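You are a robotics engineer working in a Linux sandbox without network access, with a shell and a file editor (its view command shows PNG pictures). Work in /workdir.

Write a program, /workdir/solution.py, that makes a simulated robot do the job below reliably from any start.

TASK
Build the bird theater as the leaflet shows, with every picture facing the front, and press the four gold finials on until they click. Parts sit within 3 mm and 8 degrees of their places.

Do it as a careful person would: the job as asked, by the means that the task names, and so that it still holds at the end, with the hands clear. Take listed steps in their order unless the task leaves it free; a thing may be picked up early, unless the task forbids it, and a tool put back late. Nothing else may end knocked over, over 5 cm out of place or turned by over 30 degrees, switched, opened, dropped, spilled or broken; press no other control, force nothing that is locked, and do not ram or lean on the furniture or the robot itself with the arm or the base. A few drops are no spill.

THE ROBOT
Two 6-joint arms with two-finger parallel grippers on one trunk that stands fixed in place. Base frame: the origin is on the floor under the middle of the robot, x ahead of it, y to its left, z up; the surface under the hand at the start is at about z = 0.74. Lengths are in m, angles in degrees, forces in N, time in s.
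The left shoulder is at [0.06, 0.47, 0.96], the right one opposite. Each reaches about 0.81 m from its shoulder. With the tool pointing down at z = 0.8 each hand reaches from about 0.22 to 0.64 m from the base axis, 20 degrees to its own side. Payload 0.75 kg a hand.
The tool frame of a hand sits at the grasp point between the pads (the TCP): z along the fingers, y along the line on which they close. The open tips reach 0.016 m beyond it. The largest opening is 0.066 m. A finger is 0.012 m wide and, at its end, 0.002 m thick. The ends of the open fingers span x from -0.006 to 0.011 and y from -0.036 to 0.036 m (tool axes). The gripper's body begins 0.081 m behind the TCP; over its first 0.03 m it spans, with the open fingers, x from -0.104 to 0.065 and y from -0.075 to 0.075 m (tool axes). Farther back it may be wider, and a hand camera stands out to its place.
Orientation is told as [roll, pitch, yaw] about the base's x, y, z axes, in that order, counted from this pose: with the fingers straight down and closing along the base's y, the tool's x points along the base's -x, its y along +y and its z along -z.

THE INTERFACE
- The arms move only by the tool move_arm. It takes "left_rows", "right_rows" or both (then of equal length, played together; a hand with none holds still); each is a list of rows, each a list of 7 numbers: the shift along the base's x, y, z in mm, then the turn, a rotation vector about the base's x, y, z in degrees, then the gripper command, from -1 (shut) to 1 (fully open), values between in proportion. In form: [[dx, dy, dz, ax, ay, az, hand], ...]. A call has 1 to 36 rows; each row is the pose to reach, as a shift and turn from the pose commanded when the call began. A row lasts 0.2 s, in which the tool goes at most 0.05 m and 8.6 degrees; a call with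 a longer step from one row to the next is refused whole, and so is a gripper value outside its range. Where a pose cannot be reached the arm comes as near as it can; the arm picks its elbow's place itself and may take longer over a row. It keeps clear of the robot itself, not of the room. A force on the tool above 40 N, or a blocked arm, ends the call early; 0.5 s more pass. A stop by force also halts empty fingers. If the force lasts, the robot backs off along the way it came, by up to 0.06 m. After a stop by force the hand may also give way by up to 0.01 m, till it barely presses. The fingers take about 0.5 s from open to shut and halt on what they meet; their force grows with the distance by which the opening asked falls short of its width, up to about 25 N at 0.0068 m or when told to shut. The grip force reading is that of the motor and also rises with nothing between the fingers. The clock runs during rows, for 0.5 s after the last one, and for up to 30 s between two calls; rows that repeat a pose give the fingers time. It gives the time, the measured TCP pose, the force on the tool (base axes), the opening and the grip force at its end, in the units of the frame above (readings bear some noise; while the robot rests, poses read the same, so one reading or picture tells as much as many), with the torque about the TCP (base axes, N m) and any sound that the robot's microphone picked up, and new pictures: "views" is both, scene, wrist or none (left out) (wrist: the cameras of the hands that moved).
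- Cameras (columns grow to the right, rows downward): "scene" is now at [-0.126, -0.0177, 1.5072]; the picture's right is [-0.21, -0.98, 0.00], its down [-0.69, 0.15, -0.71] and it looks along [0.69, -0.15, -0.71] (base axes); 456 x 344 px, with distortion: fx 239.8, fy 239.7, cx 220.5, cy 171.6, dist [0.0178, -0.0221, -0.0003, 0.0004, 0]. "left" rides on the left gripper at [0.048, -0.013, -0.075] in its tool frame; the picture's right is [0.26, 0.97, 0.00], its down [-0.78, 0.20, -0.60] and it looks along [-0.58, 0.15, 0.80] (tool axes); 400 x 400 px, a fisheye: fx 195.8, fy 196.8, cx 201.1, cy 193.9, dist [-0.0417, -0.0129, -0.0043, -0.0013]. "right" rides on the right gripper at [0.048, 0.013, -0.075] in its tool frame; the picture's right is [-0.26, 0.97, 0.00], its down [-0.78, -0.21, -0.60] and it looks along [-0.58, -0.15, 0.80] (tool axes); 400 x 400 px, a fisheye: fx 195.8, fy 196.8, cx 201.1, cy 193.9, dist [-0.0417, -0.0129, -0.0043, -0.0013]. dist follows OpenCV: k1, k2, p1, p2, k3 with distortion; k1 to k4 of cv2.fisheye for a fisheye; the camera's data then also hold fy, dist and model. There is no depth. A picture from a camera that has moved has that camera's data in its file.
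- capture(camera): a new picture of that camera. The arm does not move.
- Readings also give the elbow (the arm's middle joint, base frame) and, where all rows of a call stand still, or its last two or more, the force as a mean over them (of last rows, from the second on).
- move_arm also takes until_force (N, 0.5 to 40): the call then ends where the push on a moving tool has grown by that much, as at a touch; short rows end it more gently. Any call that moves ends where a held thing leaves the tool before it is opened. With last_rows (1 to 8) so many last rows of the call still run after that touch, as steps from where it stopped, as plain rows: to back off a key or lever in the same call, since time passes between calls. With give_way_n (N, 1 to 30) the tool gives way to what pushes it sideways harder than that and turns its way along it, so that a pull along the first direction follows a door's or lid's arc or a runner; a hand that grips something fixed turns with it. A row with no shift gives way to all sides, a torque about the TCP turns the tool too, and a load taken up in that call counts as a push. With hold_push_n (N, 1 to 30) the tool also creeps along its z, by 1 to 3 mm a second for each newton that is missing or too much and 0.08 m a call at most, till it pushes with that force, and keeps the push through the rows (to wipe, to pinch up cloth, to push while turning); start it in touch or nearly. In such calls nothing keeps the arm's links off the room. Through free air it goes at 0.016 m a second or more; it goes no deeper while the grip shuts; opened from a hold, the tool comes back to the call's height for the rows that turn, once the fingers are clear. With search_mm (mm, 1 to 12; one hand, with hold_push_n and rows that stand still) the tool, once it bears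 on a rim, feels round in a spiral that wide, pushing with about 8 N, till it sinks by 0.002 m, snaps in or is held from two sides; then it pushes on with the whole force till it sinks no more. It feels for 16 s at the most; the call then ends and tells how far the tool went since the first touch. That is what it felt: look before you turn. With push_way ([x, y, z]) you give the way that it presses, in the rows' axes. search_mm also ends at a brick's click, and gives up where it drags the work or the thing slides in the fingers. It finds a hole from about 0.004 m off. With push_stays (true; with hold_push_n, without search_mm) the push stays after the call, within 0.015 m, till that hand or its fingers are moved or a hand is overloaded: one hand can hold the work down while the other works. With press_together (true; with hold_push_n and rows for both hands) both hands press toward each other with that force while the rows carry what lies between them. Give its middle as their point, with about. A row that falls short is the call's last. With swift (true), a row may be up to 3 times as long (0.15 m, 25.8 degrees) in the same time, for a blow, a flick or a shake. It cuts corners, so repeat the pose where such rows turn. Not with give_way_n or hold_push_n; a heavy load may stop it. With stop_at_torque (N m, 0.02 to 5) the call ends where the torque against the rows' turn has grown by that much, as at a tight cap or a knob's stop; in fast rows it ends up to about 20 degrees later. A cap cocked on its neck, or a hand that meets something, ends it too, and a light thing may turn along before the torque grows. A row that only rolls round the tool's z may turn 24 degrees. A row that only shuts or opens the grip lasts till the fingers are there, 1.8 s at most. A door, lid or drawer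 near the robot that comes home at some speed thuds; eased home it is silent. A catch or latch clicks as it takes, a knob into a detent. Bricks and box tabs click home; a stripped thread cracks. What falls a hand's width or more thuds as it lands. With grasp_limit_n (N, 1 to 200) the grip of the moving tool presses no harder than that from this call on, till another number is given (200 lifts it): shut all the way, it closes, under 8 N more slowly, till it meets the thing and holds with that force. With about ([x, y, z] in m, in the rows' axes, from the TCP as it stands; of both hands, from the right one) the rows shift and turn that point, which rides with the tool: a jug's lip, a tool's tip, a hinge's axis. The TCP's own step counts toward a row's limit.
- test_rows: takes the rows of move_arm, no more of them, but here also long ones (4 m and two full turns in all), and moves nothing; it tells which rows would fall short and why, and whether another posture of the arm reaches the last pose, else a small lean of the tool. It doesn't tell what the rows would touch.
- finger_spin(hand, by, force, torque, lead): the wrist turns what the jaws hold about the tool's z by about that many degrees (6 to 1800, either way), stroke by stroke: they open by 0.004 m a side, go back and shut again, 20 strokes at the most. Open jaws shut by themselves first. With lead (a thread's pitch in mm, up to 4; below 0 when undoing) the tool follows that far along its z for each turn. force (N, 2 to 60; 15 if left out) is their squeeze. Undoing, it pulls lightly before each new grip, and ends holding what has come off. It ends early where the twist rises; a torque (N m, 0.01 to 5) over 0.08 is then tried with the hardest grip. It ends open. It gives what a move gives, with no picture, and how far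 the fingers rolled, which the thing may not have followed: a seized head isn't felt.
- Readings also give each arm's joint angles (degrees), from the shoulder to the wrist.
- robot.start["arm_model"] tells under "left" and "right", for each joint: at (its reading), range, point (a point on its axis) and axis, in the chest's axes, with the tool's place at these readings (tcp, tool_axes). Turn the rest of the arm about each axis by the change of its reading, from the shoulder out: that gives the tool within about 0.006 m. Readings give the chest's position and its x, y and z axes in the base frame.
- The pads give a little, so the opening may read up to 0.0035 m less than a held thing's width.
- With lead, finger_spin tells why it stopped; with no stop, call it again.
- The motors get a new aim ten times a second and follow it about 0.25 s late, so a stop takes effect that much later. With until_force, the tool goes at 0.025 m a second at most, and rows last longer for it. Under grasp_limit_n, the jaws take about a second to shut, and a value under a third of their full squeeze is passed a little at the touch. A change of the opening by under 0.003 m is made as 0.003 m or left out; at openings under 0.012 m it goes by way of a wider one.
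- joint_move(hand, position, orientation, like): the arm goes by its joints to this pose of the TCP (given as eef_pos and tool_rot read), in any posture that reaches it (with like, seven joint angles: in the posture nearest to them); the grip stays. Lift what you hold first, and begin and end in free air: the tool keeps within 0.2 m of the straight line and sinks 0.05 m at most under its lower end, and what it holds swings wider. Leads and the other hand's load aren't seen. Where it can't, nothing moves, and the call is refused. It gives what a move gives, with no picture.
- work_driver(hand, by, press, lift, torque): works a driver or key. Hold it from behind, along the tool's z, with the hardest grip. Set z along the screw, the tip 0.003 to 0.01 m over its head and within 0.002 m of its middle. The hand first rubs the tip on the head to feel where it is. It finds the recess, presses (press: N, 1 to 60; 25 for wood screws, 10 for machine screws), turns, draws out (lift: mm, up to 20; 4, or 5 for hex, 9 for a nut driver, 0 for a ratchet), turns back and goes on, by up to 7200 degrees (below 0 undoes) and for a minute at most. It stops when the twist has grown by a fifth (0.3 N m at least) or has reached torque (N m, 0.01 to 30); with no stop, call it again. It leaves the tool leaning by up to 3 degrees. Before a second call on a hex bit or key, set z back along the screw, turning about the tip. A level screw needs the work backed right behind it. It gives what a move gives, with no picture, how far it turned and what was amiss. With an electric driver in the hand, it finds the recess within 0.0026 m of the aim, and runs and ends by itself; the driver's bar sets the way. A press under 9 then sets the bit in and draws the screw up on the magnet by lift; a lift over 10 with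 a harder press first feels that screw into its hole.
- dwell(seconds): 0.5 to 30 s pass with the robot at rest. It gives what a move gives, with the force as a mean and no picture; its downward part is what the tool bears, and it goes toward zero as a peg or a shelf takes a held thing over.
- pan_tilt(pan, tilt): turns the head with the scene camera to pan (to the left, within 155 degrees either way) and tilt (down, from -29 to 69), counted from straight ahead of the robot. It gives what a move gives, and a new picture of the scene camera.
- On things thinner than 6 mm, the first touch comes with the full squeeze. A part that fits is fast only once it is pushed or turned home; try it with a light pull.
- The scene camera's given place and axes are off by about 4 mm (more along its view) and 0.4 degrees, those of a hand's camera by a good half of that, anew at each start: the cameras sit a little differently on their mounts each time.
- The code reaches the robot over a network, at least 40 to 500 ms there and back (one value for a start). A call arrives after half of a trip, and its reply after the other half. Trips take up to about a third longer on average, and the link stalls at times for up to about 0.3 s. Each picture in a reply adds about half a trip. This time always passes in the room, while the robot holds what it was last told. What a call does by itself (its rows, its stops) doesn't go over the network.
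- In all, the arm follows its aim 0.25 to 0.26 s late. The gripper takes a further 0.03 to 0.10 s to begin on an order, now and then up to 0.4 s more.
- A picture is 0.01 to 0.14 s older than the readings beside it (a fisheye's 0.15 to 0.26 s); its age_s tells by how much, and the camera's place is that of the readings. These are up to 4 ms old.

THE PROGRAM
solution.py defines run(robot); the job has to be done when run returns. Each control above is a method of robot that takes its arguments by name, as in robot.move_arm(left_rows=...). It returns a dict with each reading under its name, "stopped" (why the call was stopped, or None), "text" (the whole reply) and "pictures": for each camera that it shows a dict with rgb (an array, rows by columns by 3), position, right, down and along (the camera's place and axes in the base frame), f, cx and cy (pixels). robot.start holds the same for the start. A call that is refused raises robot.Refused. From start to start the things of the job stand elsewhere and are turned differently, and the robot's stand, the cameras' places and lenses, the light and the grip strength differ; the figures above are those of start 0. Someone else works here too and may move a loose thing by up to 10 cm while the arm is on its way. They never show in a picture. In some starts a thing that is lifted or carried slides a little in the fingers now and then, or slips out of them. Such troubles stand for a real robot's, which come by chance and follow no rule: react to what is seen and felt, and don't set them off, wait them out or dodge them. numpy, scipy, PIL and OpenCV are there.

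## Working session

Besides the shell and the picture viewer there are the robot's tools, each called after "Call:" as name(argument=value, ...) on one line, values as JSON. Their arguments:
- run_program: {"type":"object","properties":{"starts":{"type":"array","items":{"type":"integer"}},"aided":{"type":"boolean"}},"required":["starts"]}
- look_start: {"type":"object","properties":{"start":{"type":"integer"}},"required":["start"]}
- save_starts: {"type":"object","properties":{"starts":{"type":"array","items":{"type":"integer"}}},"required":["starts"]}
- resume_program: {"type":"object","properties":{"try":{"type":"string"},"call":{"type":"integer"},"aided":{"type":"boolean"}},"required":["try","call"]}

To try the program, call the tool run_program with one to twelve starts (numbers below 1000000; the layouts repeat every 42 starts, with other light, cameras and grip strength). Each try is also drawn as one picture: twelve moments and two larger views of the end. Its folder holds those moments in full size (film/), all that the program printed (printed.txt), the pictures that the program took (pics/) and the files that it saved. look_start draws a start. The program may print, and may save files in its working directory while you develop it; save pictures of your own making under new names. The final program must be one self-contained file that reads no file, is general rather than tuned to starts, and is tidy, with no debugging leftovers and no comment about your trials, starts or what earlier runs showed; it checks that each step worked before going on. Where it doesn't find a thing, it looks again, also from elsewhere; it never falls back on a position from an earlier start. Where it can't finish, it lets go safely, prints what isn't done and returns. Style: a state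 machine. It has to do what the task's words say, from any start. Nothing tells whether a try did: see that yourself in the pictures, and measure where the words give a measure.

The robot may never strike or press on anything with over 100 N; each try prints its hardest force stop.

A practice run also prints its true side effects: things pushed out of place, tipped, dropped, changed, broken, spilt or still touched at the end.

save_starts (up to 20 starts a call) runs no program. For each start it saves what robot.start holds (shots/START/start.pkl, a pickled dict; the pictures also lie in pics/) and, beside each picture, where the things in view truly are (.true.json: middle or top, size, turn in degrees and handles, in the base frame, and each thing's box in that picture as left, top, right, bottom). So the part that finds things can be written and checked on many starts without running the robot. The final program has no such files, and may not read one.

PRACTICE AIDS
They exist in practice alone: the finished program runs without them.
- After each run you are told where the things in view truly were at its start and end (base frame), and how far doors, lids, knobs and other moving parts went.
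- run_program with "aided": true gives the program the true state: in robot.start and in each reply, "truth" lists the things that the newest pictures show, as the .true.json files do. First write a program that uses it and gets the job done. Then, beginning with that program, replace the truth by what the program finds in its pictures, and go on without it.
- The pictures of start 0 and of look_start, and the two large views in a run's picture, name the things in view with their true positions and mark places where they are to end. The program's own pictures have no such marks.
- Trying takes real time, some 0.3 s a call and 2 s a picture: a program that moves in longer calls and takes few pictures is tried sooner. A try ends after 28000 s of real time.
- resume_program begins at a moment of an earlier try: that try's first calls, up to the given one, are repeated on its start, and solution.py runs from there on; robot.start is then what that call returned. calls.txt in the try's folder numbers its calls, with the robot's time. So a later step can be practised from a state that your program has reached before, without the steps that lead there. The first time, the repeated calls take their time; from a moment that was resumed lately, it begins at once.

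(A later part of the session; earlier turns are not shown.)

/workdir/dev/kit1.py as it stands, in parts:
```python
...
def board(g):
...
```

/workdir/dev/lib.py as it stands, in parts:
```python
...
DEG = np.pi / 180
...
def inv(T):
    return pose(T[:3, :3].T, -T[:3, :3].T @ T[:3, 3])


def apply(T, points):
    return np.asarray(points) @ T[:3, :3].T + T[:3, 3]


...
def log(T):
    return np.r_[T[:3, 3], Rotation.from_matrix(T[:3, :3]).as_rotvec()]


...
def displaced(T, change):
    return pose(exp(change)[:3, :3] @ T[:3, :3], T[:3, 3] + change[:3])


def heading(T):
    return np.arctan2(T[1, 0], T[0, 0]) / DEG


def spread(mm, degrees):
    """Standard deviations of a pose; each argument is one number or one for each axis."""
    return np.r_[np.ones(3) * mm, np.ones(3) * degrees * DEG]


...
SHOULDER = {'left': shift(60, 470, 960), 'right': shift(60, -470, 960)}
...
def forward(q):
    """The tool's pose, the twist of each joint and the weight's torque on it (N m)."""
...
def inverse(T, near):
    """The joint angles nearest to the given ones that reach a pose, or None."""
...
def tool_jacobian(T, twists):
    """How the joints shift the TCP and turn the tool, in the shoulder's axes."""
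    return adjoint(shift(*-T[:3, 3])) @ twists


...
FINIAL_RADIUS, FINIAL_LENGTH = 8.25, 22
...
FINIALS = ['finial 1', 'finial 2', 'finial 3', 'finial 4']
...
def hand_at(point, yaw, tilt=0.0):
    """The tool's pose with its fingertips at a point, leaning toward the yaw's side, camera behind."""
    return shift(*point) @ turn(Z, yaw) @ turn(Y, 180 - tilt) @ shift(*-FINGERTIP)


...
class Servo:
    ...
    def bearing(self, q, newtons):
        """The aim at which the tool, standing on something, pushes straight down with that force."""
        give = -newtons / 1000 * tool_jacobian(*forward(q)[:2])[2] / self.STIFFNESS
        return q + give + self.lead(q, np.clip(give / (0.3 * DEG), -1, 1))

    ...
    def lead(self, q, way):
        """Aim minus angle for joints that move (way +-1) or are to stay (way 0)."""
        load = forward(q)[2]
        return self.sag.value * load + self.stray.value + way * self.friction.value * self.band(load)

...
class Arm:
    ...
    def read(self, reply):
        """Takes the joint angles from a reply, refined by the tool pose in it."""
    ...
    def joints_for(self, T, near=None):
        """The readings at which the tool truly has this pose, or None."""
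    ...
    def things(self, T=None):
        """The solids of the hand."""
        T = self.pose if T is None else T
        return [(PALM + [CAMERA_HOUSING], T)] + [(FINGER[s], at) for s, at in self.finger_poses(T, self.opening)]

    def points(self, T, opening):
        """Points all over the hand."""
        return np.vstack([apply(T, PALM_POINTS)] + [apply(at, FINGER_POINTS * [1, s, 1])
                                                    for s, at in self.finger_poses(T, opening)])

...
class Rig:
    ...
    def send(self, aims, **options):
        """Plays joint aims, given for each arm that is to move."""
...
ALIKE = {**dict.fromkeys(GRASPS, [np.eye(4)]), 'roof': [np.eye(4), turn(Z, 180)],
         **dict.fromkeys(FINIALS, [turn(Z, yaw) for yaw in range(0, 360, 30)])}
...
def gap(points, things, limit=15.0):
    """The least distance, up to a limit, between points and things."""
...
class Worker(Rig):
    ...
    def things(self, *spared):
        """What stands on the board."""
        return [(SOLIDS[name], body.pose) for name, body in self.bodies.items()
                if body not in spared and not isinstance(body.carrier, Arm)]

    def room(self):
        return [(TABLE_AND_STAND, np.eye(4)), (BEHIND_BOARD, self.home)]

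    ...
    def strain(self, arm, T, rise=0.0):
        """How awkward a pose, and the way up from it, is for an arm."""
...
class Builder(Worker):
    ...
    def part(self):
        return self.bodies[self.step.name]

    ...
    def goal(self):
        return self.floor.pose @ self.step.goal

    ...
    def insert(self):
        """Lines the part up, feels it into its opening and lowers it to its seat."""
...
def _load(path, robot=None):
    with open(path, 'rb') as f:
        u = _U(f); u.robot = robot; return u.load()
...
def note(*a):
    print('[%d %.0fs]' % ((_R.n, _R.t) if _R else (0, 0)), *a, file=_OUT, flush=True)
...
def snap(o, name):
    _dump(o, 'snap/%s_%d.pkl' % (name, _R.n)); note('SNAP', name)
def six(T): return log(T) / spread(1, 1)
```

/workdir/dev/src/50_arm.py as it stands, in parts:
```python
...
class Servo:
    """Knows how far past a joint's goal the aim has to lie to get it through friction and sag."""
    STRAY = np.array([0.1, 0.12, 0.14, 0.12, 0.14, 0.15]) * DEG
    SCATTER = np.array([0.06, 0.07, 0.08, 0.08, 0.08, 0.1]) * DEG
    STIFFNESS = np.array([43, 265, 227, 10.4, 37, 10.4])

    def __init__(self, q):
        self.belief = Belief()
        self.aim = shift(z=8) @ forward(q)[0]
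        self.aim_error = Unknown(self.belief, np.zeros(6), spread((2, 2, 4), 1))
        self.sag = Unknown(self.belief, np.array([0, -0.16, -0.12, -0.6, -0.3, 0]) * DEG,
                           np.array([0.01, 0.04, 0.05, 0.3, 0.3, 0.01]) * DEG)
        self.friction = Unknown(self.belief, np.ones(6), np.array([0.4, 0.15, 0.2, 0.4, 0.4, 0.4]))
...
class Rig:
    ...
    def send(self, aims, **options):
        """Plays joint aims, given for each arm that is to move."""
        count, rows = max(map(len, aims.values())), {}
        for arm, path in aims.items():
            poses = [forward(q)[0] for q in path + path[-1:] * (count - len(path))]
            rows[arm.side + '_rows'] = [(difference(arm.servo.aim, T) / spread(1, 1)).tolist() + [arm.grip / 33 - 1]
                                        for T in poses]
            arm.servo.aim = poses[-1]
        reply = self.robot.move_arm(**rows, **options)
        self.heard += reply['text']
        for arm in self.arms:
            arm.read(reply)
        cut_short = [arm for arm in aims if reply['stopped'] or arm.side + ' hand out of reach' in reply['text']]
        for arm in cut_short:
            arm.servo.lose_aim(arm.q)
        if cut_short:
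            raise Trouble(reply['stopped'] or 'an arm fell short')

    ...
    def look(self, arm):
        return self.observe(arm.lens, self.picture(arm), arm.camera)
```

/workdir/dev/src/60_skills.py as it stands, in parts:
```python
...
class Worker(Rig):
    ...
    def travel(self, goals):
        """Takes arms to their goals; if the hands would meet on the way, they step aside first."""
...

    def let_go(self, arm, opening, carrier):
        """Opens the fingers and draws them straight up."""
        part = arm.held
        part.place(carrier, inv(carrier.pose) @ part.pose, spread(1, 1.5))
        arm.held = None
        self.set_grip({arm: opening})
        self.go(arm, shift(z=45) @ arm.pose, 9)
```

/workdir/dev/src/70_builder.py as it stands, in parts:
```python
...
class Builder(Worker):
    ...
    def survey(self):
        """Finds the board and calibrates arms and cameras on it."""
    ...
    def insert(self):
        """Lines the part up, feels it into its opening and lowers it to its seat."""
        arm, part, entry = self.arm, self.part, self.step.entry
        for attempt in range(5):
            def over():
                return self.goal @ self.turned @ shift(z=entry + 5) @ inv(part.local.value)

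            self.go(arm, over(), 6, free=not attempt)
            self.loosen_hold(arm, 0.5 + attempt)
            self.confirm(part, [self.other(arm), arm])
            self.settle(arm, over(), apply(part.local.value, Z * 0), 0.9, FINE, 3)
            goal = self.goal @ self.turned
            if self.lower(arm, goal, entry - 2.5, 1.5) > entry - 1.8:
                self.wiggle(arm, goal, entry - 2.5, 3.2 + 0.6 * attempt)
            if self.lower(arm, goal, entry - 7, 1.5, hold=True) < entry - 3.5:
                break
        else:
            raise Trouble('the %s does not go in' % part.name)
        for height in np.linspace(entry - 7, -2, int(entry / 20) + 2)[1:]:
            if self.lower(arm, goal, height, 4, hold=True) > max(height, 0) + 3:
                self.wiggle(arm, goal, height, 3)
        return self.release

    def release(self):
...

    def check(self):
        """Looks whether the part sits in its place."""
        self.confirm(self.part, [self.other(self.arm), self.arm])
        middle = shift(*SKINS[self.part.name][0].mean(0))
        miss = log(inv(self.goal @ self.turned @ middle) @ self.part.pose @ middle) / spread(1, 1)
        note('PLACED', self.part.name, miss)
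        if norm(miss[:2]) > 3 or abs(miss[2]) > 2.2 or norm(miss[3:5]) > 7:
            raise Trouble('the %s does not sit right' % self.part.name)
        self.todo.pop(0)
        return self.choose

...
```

```bash
cd /workdir/dev; cat ../runs/020_start21/out.txt | cut -c1-250 | head -40; ls ../runs/020_start21/snap; python3 - <<'E'
import sys; sys.path.insert(0,'/workdir/dev')
from lib import *
from lib import _load
import glob
w=_load(glob.glob('/workdir/runs/020_start21/snap/press*')[0])
arm=w.arm; part=w.part
g=hand_at((0,0,FINIAL_LENGTH),0)
for a in ALIKE[part.name]:
    T=w.goal@a@g
    q=arm.joints_for(T)
    print(heading(a).round(), None if q is None else (q/DEG).round(), arm.strain(arm,T,40) if 0 else w.strain(arm,T,40), gap(arm.points(T,0),w.things(part)), gap(arm.points(T,0),w.room()))
E
```

```text
[0 0s] SNAP choose_finial1
[0 0s] STATE choose took 0.6 finial 1 right [   0.06   -0.1    22.95 -148.44   85.7    19.54]
[2 601s]   look right jump 0.3mm 0.08deg 0.2s board:426/0.77 floor:105/0.40 rightW:100/0.65 roof:60/0.31 f1:41/0.56 f2:39/0.44 f3:16/0.24
[4 603s]   look right jump 0.4mm 0.07deg 0.2s board:413/0.77 floor:86/0.31 rightW:95/0.57 roof:21/0.23 f1:47/0.54 f2:54/0.42
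[7 610s] STATE fetch took 0.5 finial 1 right 
[9 615s]   look left jump 0.1mm 0.02deg 0.2s board:796/0.78 floor:108/0.40 yellow:16/0.21 brown:20/0.06 red:47/0.05 robin:19/0.14 flower:11/0.38 fern:15/0.00 rightW:24/0.50 leftW:66/0.52 roof:179/0.49 f2:9/0.64 f3:9/0.62 f4:10/0.60
[10 615s]   look right jump 0.3mm 0.02deg 0.1s board:279/0.61 floor:20/0.73 roof:300/0.79 f1:31/0.45
[10 615s] STATE carry took 0.4 finial 1 right 
[10 615s] SNAP insert_finial1
[12 618s]   look left jump 0.1mm 0.02deg 0.2s board:797/0.78 floor:109/0.42 red:16/0.11 rightW:16/0.70 leftW:67/0.52 roof:183/0.48 f2:10/0.63 f4:10/0.61
[13 618s]   look right jump 0.1mm 0.03deg 0.1s board:234/0.62 floor:10/0.81 roof:288/0.79 f1:33/0.46
[16 624s]   guide 7 to 8.5 [ 0.26 -0.24  8.97  0.14 -0.09 -0.04] [-3.4, -2.6, -2.2] 15.299999999999999
[17 627s]   guide 5 to 4.0 [-0.33  0.41  3.67  0.21 -0.   -0.1 ] [2.5, 2.7, 2.7] 15.299999999999999
[18 629s]   guide 3 to -2.0 [-0.69  1.13  1.    0.44  0.06 -0.06] [2.0, 2.4, 9.6] 15.299999999999999
[18 629s] STATE insert took 0.4 finial 1 right 
[20 633s] STATE release took 0.0 finial 1 right 
[20 633s] SNAP press_finial1
[20 633s] Traceback (most recent call last):
  File "solution.py", line 1548, in run
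    try: main(_R)
         ~~~~^^^^
  File "solution.py", line 1598, in main
    w=_load(RESUME,robot); drive(w,getattr(w,os.path.basename(RESUME).split('_')[0]))
                           ~~~~~^^^^^^^^^^^^^^^^^^^^^^^^^^^^^^^^^^^^^^^^^^^^^^^^^^^^^
  File "solution.py", line 1592, in drive
    try: state=state()
               ~~~~~^^
  File "solution.py", line 1446, in press
    self.travel({arm: self.goal @ turned @ shift(z=25) @ grasp.tool})
                      ~~~~~~~~~~^~~~~~~~
ValueError: matmul: Input operand 1 does not have enough dimensions (has 0, gufunc core with signature (n?,k),(k,m?)->(n?,m?) requires 1)

choose_finial1_0.pkl
insert_finial1_10.pkl
press_finial1_20.pkl
0.0 [47. 57. 28.  2. 93. 52.] inf 10.79999999999984 15.0
30.0 [48. 58. 27.  2. 94. 22.] inf 10.79999999999984 15.0
60.0 [48. 58. 27.  2. 94. -8.] inf 10.79999999999984 15.0
90.0 [ 48.  58.  28.   2.  94. -37.] inf 10.79999999999984 15.0
120.0 [ 48.  57.  30.   2.  93. -67.] inf 10.79999999999984 15.0
150.0 [ 48.  56.  32.   2.  92. -97.] inf 10.79999999999984 15.0
180.0 [  48.   55.   33.    2.   91. -127.] inf 10.799999999999727 15.0
-150.0 [  48.   54.   34.    2.   91. -158.] inf 10.799999999999727 15.0
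-120.0 None inf 10.79999999999984 15.0
-90.0 [ 47.  55.  34.   2.  91. 142.] inf 10.79999999999984 15.0
-60.0 [ 47.  55.  32.   2.  92. 112.] inf 10.799999999999727 15.0
-30.0 [47. 56. 30.  2. 93. 82.] inf 10.79999999999984 15.0
```

```bash
cd /workdir/dev; python3 - <<'E'
p='src/70_builder.py'; s=open(p).read()
a=s.index("        return self.release\n"); b=s.index("    def check(self):")
s=s[:a]+'''        return self.press if part.name in FINIALS else self.release

    def press(self):
        """Presses the held finial home."""
        self.clicked = self.bear_down(self.arm)
        return self.release

    def release(self):
        self.let_go(self.arm, max(14, self.grasp.width + 10), self.floor)
        return self.check

'''+s[b:]
open(p,'w').write(s)
p='src/60_skills.py'; s=open(p).read()
s=s.replace('''    def let_go(self''','''    def bear_down(self, arm):
        """Pushes straight down, harder and harder, until something clicks. Tells whether it did."""
        self.heard, q = '', arm.q
        for newtons in range(4, 36, 4):
            self.send({arm: [arm.servo.bearing(q, newtons - 2)] + [arm.servo.bearing(q, newtons)] * 2})
            note('press', newtons, six(inv(self.goal) @ arm.held.pose) if arm.held else '', self.robot.last[arm.side + '_ft_force'])
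            if 'click' in self.heard:
                break
        self.send({arm: [arm.servo.bearing(arm.q, part * newtons) for part in np.linspace(1, 0, 5)]})
        return 'click' in self.heard

    def let_go(self''')
open(p,'w').write(s)
E
./mkr 020_start21 insert_finial1
```

```text
/workdir/runs/020_start21/snap/insert_finial1_10.pkl
```

Call:
resume_program(try="020_start21", call=320, aided=true)

```text
start 21: the program ran to its end; ended at 645 s after 16 calls; force stops 1, the hardest at 40 N; side effects: th roof is still touched; th finial0 is still touched; picture: runs/021_start21/film.png
truly, at the start (base frame, m): grooved wall middle [0.516, 0.17, 0.793], turned -180.0 degrees; grooved wall middle [0.325, -0.464, 0.793], turned 90.0 degrees; sky card middle [0.49, 0.035, 0.796], turned -90.0 degrees; green hedge card middle [0.43, 0.17, 0.796], turned -90.0 degrees; yellow leaf card middle [0.385, 0.035, 0.796], turned -90.0 degrees; brown leaf card middle [0.305, 0.17, 0.796], turned -90.0 degrees; red curtain card middle [0.279, 0.035, 0.797], turned -90.0 degrees; robin cutout middle [0.285, -0.264, 0.785], turned -90.0 degrees; purple flower cutout middle [0.285, -0.325, 0.78], turned -90.0 degrees; fern cutout middle [0.285, -0.385, 0.778], turned -90.0 degrees; theater roof middle [0.46, -0.33, 0.761], turned -90.0 degrees; gold finial middle [0.347, -0.255, 0.761], turned -90.0 degrees; gold finial middle [0.347, -0.303, 0.761], turned -90.0 degrees; gold finial middle [0.347, -0.351, 0.761], turned -90.0 degrees; gold finial middle [0.347, -0.399, 0.761], turned -90.0 degrees; theater floor middle [0.395, -0.13, 0.807], turned -90.0 degrees
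truly, at the end (base frame, m): grooved wall middle [0.394, -0.037, 0.807], turned -90.0 degrees; grooved wall middle [0.395, -0.169, 0.807], turned 90.0 degrees; sky card middle [0.436, -0.103, 0.807], turned -90.0 degrees; green hedge card middle [0.416, -0.103, 0.807], turned -90.0 degrees; yellow leaf card middle [0.395, -0.104, 0.807], turned -90.0 degrees; brown leaf card middle [0.374, -0.103, 0.807], turned -90.0 degrees; red curtain card middle [0.353, -0.104, 0.807], turned -90.0 degrees; robin cutout middle [0.406, -0.114, 0.785], turned -90.0 degrees; purple flower cutout middle [0.384, -0.076, 0.78], turned -89.0 degrees; fern cutout middle [0.364, -0.133, 0.778], turned -90.0 degrees; theater roof middle [0.395, -0.103, 0.861], turned -90.0 degrees; gold finial middle [0.449, -0.035, 0.866], turned -144.0 degrees; gold finial middle [0.349, -0.276, 0.761], turned -89.0 degrees; gold finial middle [0.349, -0.324, 0.761], turned -90.0 degrees; gold finial middle [0.35, -0.372, 0.761], turned -90.0 degrees; theater floor middle [0.395, -0.103, 0.808], turned -89.0 degrees
ring(q, newtons)] * 2})
    ~~~~~~~~~^^^^^^^^^^^^^^^^^^^^^^^^^^^^^^^^^^^^^^^^^^^^^^^^^^^^^^^^^^^^^^^^^^^^^^^^^^^^^^^^^^
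  File "solution.py", line 970, in send
    raise Trouble(reply['stopped'] or 'an arm fell short')
<run_path>.Trouble: stopped in row 3 (right hand): the force on the tool passed its limit at 40 N (the readings are from after the stop); the commanded pose is now the measured one
```

```bash
cd /workdir/dev; cat ../runs/021_start21/out.txt | cut -c1-250 | head -24
```

```text
[0 0s] SNAP insert_finial1
[2 618s]   look left jump 0.1mm 0.01deg 0.2s board:795/0.79 floor:107/0.43 yellow:16/0.17 brown:21/0.03 red:46/0.06 robin:18/0.14 flower:11/0.38 fern:15/0.00 rightW:24/0.47 leftW:67/0.52 roof:181/0.48 f2:9/0.63 f3:9/0.64 f4:10/0.59
[3 618s]   look right jump 0.1mm 0.05deg 0.2s board:232/0.60 floor:9/0.73 roof:299/0.78 f1:32/0.46
[5 623s]   guide 7 to 8.5 [-0.81 -0.26 11.19  0.18  0.26  0.13] [4.1, 3.8, 0.4] 15.299999999999999
[6 631s]   guide 31 to 8.5 [-1.68 -0.22  9.46 -0.03  0.02 -0.27] [-8.3, -8.2, -0.8] 15.299999999999999
[7 633s]   guide 5 to 4.0 [-0.95 -0.02  4.06  0.04  0.17 -0.32] [2.4, 2.7, 2.6] 15.299999999999999
[8 635s]   guide 3 to -2.0 [-1.13  1.06  0.8   0.37  0.26 -0.22] [1.9, 1.6, 7.0] 15.299999999999999
[8 635s] STATE insert took 0.5 finial 1 right 
[8 635s] SNAP press_finial1
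[9 636s] press 4 [  0.09   1.14   0.63   0.41   0.05 -60.22] [8.0, 8.4, 13.0]
[10 638s]   REPLY None ['heard: snap']
[10 638s] press 8 [ -0.46   0.39  -0.35   0.16  -0.26 -60.16] [3.0, 3.9, 11.0]
[11 639s] press 12 [ -0.42   0.14  -0.53   0.09  -0.45 -59.93] [6.0, 7.5, 14.7]
[12 640s] press 16 [ -1.58  -1.61  -4.87  -0.64  -0.47 -59.99] [2.3, 6.6, 12.9]
[13 641s] press 20 [ -1.79  -1.89  -5.09  -0.71  -0.6  -59.79] [6.0, 9.9, 18.7]
[14 643s] press 24 [ -1.87  -2.11  -5.04  -0.88  -0.97 -59.92] [11.1, 16.2, 24.5]
[15 644s] press 28 [ -1.95  -2.19  -5.14  -0.9   -0.96 -59.92] [16.0, 20.6, 27.6]
[16 645s]   REPLY stopped in row 3 (right hand): the force on the tool passed its limit at 40 N (the readings are from after the stop); the commanded pose is now the measured one ['stops so far: 1, the hardest at 40 N', 'stopped in row 3 (right hand)
[16 645s] TROUBLE press stopped in row 3 (right hand): the force on the tool passed its limit at 40 N (the readings are from after the stop); the commanded pose is now the measured one
[16 645s] Traceback (most recent call last):
  File "solution.py", line 1539, in run
    try: main(_R)
         ~~~~^^^^
  File "solution.py", line 1589, in main
```

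View /workdir/runs/021_start21/film.png

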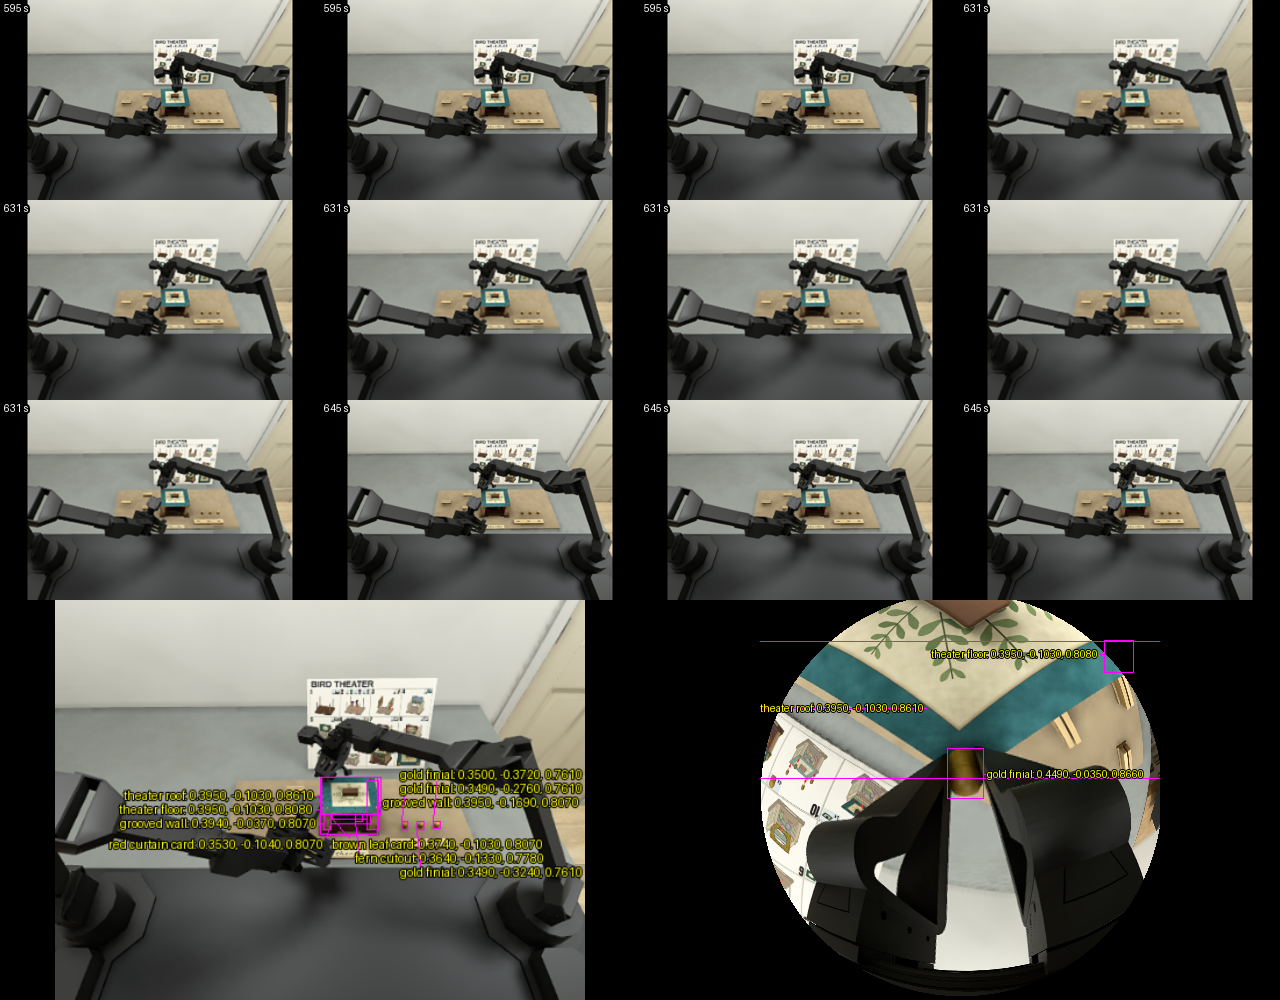

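```bash
cd /workdir/dev; python3 - <<'E'
import pickle
L=pickle.load(open('/workdir/runs/021_start21/log.pkl','rb'))
r=L[9][3]; print({k:v for k,v in r.items() if k not in('truth',)})
for l in L[7:]:
    print(l[0],[ (t['centre'],t['tilt']) for t in l[3].get('truth',[]) if 'finial' in t['name']][:1], l[3]['right_ft_force'], l[3]['right_joint angles'])
E
grep -h "heard" ../runs/*/out.txt | sed 's/.*heard/heard/' | sort | uniq -c
```

```text
{'stopped': None, 'text': "t: 637.7\nleft_eef_pos: [0.225, 0.0007, 0.9007]\nleft_tool_rot: [1.3, -45.6, -32.2]\nleft_ft_force: [0.2, -0.2, 0.7]\nleft_moment: [-0.01, 0.01, -0.01]\nleft_opening: 0.0658\nleft_finger_force: 0.0\nleft_joint angles: [84.0, 20.2, 0.0, 106.8, -62.3, 40.5, 97.4]\nleft_elbow: [0.0769, 0.3111, 1.2211]\nright_eef_pos: [0.4493, -0.034, 0.8781]\nright_tool_rot: [2.5, -15.5, 54.3]\nright_ft_force: [3.0, 3.9, 11.0]\nright_moment: [0.26, -0.17, 0.0]\nright_opening: 0.0153\nright_finger_force: 26.0\nright_joint angles: [46.7, 41.2, 0.0, 63.5, 5.2, 60.4, -9.9]\nright_elbow: [0.226, -0.2939, 1.1458]\nright joints allow a turn about the tool's z of: [180.0, -160.0]\nchest position: [0.0, 0.0003, 0.96]\nchest axes: [[1.0, 0.0, 0.0001], [0.0, 1.0, -0.0002], [-0.0001, 0.0002, 1.0]]\nhead pan, tilt: [0.0, 52.0]\nheard: snap", 't': 637.7, 'left_eef_pos': [0.225, 0.0007, 0.9007], 'left_tool_rot': [1.3, -45.6, -32.2], 'left_ft_force': [0.2, -0.2, 0.7], 'left_moment': [-0.01, 0.01, -0.01], 'left_opening': 0.0658, 'left_finger_force': 0.0, 'left_joint angles': [84.0, 20.2, 0.0, 106.8, -62.3, 40.5, 97.4], 'left_elbow': [0.0769, 0.3111, 1.2211], 'right_eef_pos': [0.4493, -0.034, 0.8781], 'right_tool_rot': [2.5, -15.5, 54.3], 'right_ft_force': [3.0, 3.9, 11.0], 'right_moment': [0.26, -0.17, 0.0], 'right_opening': 0.0153, 'right_finger_force':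 26.0, 'right_joint angles': [46.7, 41.2, 0.0, 63.5, 5.2, 60.4, -9.9], 'right_elbow': [0.226, -0.2939, 1.1458], "right joints allow a turn about the tool's z of": [180.0, -160.0], 'chest position': [0.0, 0.0003, 0.96], 'chest axes': [[1.0, 0.0, 0.0001], [0.0, 1.0, -0.0002], [-0.0001, 0.0002, 1.0]], 'head pan, tilt': [0.0, 52.0], 'heard': 'snap'}
8 [([0.451, -0.034, 0.866], 0)] [1.9, 1.6, 7.0] [46.6, 41.3, 0.0, 63.2, 5.6, 60.4, -10.1]
9 [([0.45, -0.034, 0.866], 0)] [8.0, 8.4, 13.0] [46.6, 41.2, 0.0, 63.3, 5.6, 60.4, -10.1]
10 [([0.45, -0.035, 0.865], 1)] [3.0, 3.9, 11.0] [46.7, 41.2, 0.0, 63.5, 5.2, 60.4, -9.9]
11 [([0.45, -0.035, 0.865], 1)] [6.0, 7.5, 14.7] [46.7, 41.2, 0.0, 63.5, 5.0, 60.4, -10.1]
12 [([0.45, -0.035, 0.865], 0)] [2.3, 6.6, 12.9] [46.8, 41.5, 0.0, 63.6, 4.8, 60.6, -9.9]
13 [([0.45, -0.035, 0.865], 1)] [6.0, 9.9, 18.7] [46.8, 41.5, 0.0, 63.7, 4.7, 60.6, -10.0]
14 [([0.449, -0.035, 0.865], 1)] [11.1, 16.2, 24.5] [47.0, 41.5, 0.0, 63.7, 4.2, 60.7, -9.6]
15 [([0.449, -0.035, 0.865], 1)] [16.0, 20.6, 27.6] [47.0, 41.5, 0.0, 63.7, 4.2, 60.7, -9.6]
16 [([0.449, -0.035, 0.866], 1)] [-4.5, -4.7, -1.6] [47.0, 41.4, 0.0, 63.7, 4.1, 60.8, -9.5]
      1 heard: snap']
```

```bash
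cd /workdir/dev; python3 - <<'E'
import sys; sys.path.insert(0,'/workdir/dev')
from lib import *
from lib import _load
import glob,pickle
w=_load(glob.glob('/workdir/runs/021_start21/snap/press*')[0]); arm=w.arm
L=pickle.load(open('/workdir/runs/021_start21/log.pkl','rb'))
aim=arm.servo.aim.copy()
for l in L[8:15]:
    row=np.array(l[2]['right_rows'][-1][:6])*spread(1,1); aim=displaced(aim,row)
    arm.read(l[3]); q=arm.q; u=inverse(aim,q)
    T,tw,load=forward(q); J=tool_jacobian(T,tw)
    W=np.r_[np.array(l[3]['right_ft_force'])/1000,l[3]['right_moment']]
    tau=-J.T@W
    print(l[0],'u-q-sag',(u-q-arm.servo.lead(q,0))/DEG,'tau',tau,'K',tau/(u-q-arm.servo.lead(q,0)), 'unit',-J[2]/1000*20)
E
```

```text
9 u-q-sag [ 0.    1.93  0.65 -0.42  0.53  0.  ] tau [ 0.2   8.39  7.4  -0.24  2.75  0.01] K [2844.04  248.54  655.42   32.66  299.8  1181.56] unit [-0.   11.7   6.85 -0.33  1.03 -0.  ]
10 u-q-sag [-0.12  2.46  0.81 -0.38  0.85 -0.17] tau [-0.21  7.13  5.38 -0.32  1.8   0.01] K [103.04 166.38 380.02  48.48 121.12  -3.41] unit [-0.   11.69  6.84 -0.3   1.02 -0.  ]
11 u-q-sag [-0.15  2.96  1.13 -0.58  1.17 -0.01] tau [-0.23  9.51  7.73 -0.45  2.73 -0.07] K [ 87.81 183.83 391.45  44.14 133.63 287.7 ] unit [-0.   11.68  6.83 -0.29  1.02 -0.  ]
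12 u-q-sag [-0.2   3.13  1.35 -0.71  1.29 -0.19] tau [-1.51  8.41  6.45 -0.82  2.18 -0.05] K [443.87 153.68 272.64  66.93  97.4   15.36] unit [-0.   11.65  6.78 -0.28  0.98 -0.  ]
13 u-q-sag [-0.23  3.66  1.63 -0.96  1.6  -0.05] tau [-1.16 12.2   9.75 -0.9   3.42 -0.09] K [291.38 190.93 342.52  53.31 122.36 103.59] unit [-0.   11.64  6.77 -0.27  0.97 -0.  ]
14 u-q-sag [-0.38  4.18  1.99 -0.82  1.85 -0.49] tau [-1.47 16.05 13.69 -1.18  5.04 -0.06] K [220.28 220.28 393.14  82.38 156.07   6.99] unit [-0.   11.64  6.77 -0.25  0.97  0.  ]
15 u-q-sag [-0.38  4.68  2.32 -1.18  2.16 -0.49] tau [-0.95 18.47 16.56 -1.08  6.51 -0.13] K [142.33 225.92 408.31  52.44 172.39  15.52] unit [-0.   11.63  6.77 -0.25  0.97 -0.  ]
```

```bash
cd /workdir/dev; python3 - <<'E'
p='src/50_arm.py'; s=open(p).read()
s=s.replace("STIFFNESS = np.array([43, 265, 227, 10.4, 37, 10.4])","STIFFNESS = np.array([100, 330, 520, 55, 220, 15])")
s=s.replace("self.heard += reply['text']","self.heard += reply.get('heard', '')")
open(p,'w').write(s)
p='src/60_skills.py'; s=open(p).read()
s=s.replace("def bear_down(self, arm):","def bear_down(self, arm, most):").replace("range(4, 36, 4)","range(4, most + 1, 3)")
s=s.replace("if 'click' in self.heard:","if self.clicked():").replace("return 'click' in self.heard","return self.clicked()\n\n    def clicked(self):\n        return 'snap' in self.heard or 'click' in self.heard")
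open(p,'w').write(s)
p='src/70_builder.py'; s=open(p).read()
s=s.replace("self.clicked = self.bear_down(self.arm)","self.bear_down(self.arm, 19)")
open(p,'w').write(s)
E
cat > e12.py <<'E'
class Dev(Builder):
    def stock(w,rgb): pass
def main(robot):
    w=Dev(robot); w.survey(); snap(w,'surveyed')
    arm=w.right; b=w.board.pose
    tr=robot.start['truth']; fl=[t for t in tr if 'floor' in t['name']]
    spots=[(-48,-150),(-48,-245)]
    arm.grip=32
    for x,y in spots:
        p=apply(b,(x,y,70)); d=p-SHOULDER['right'][:3,3]; yaw=np.arctan2(d[1],d[0])/DEG
        for tilt in (0,15,30,45):
            T=hand_at(p,yaw,tilt)
            if w.strain(arm,T,80)<3:
                w.travel({arm:T}); w.look(arm); break
    snap(w,'end')
E
./mk e12.py
```

```text
(no output)
```

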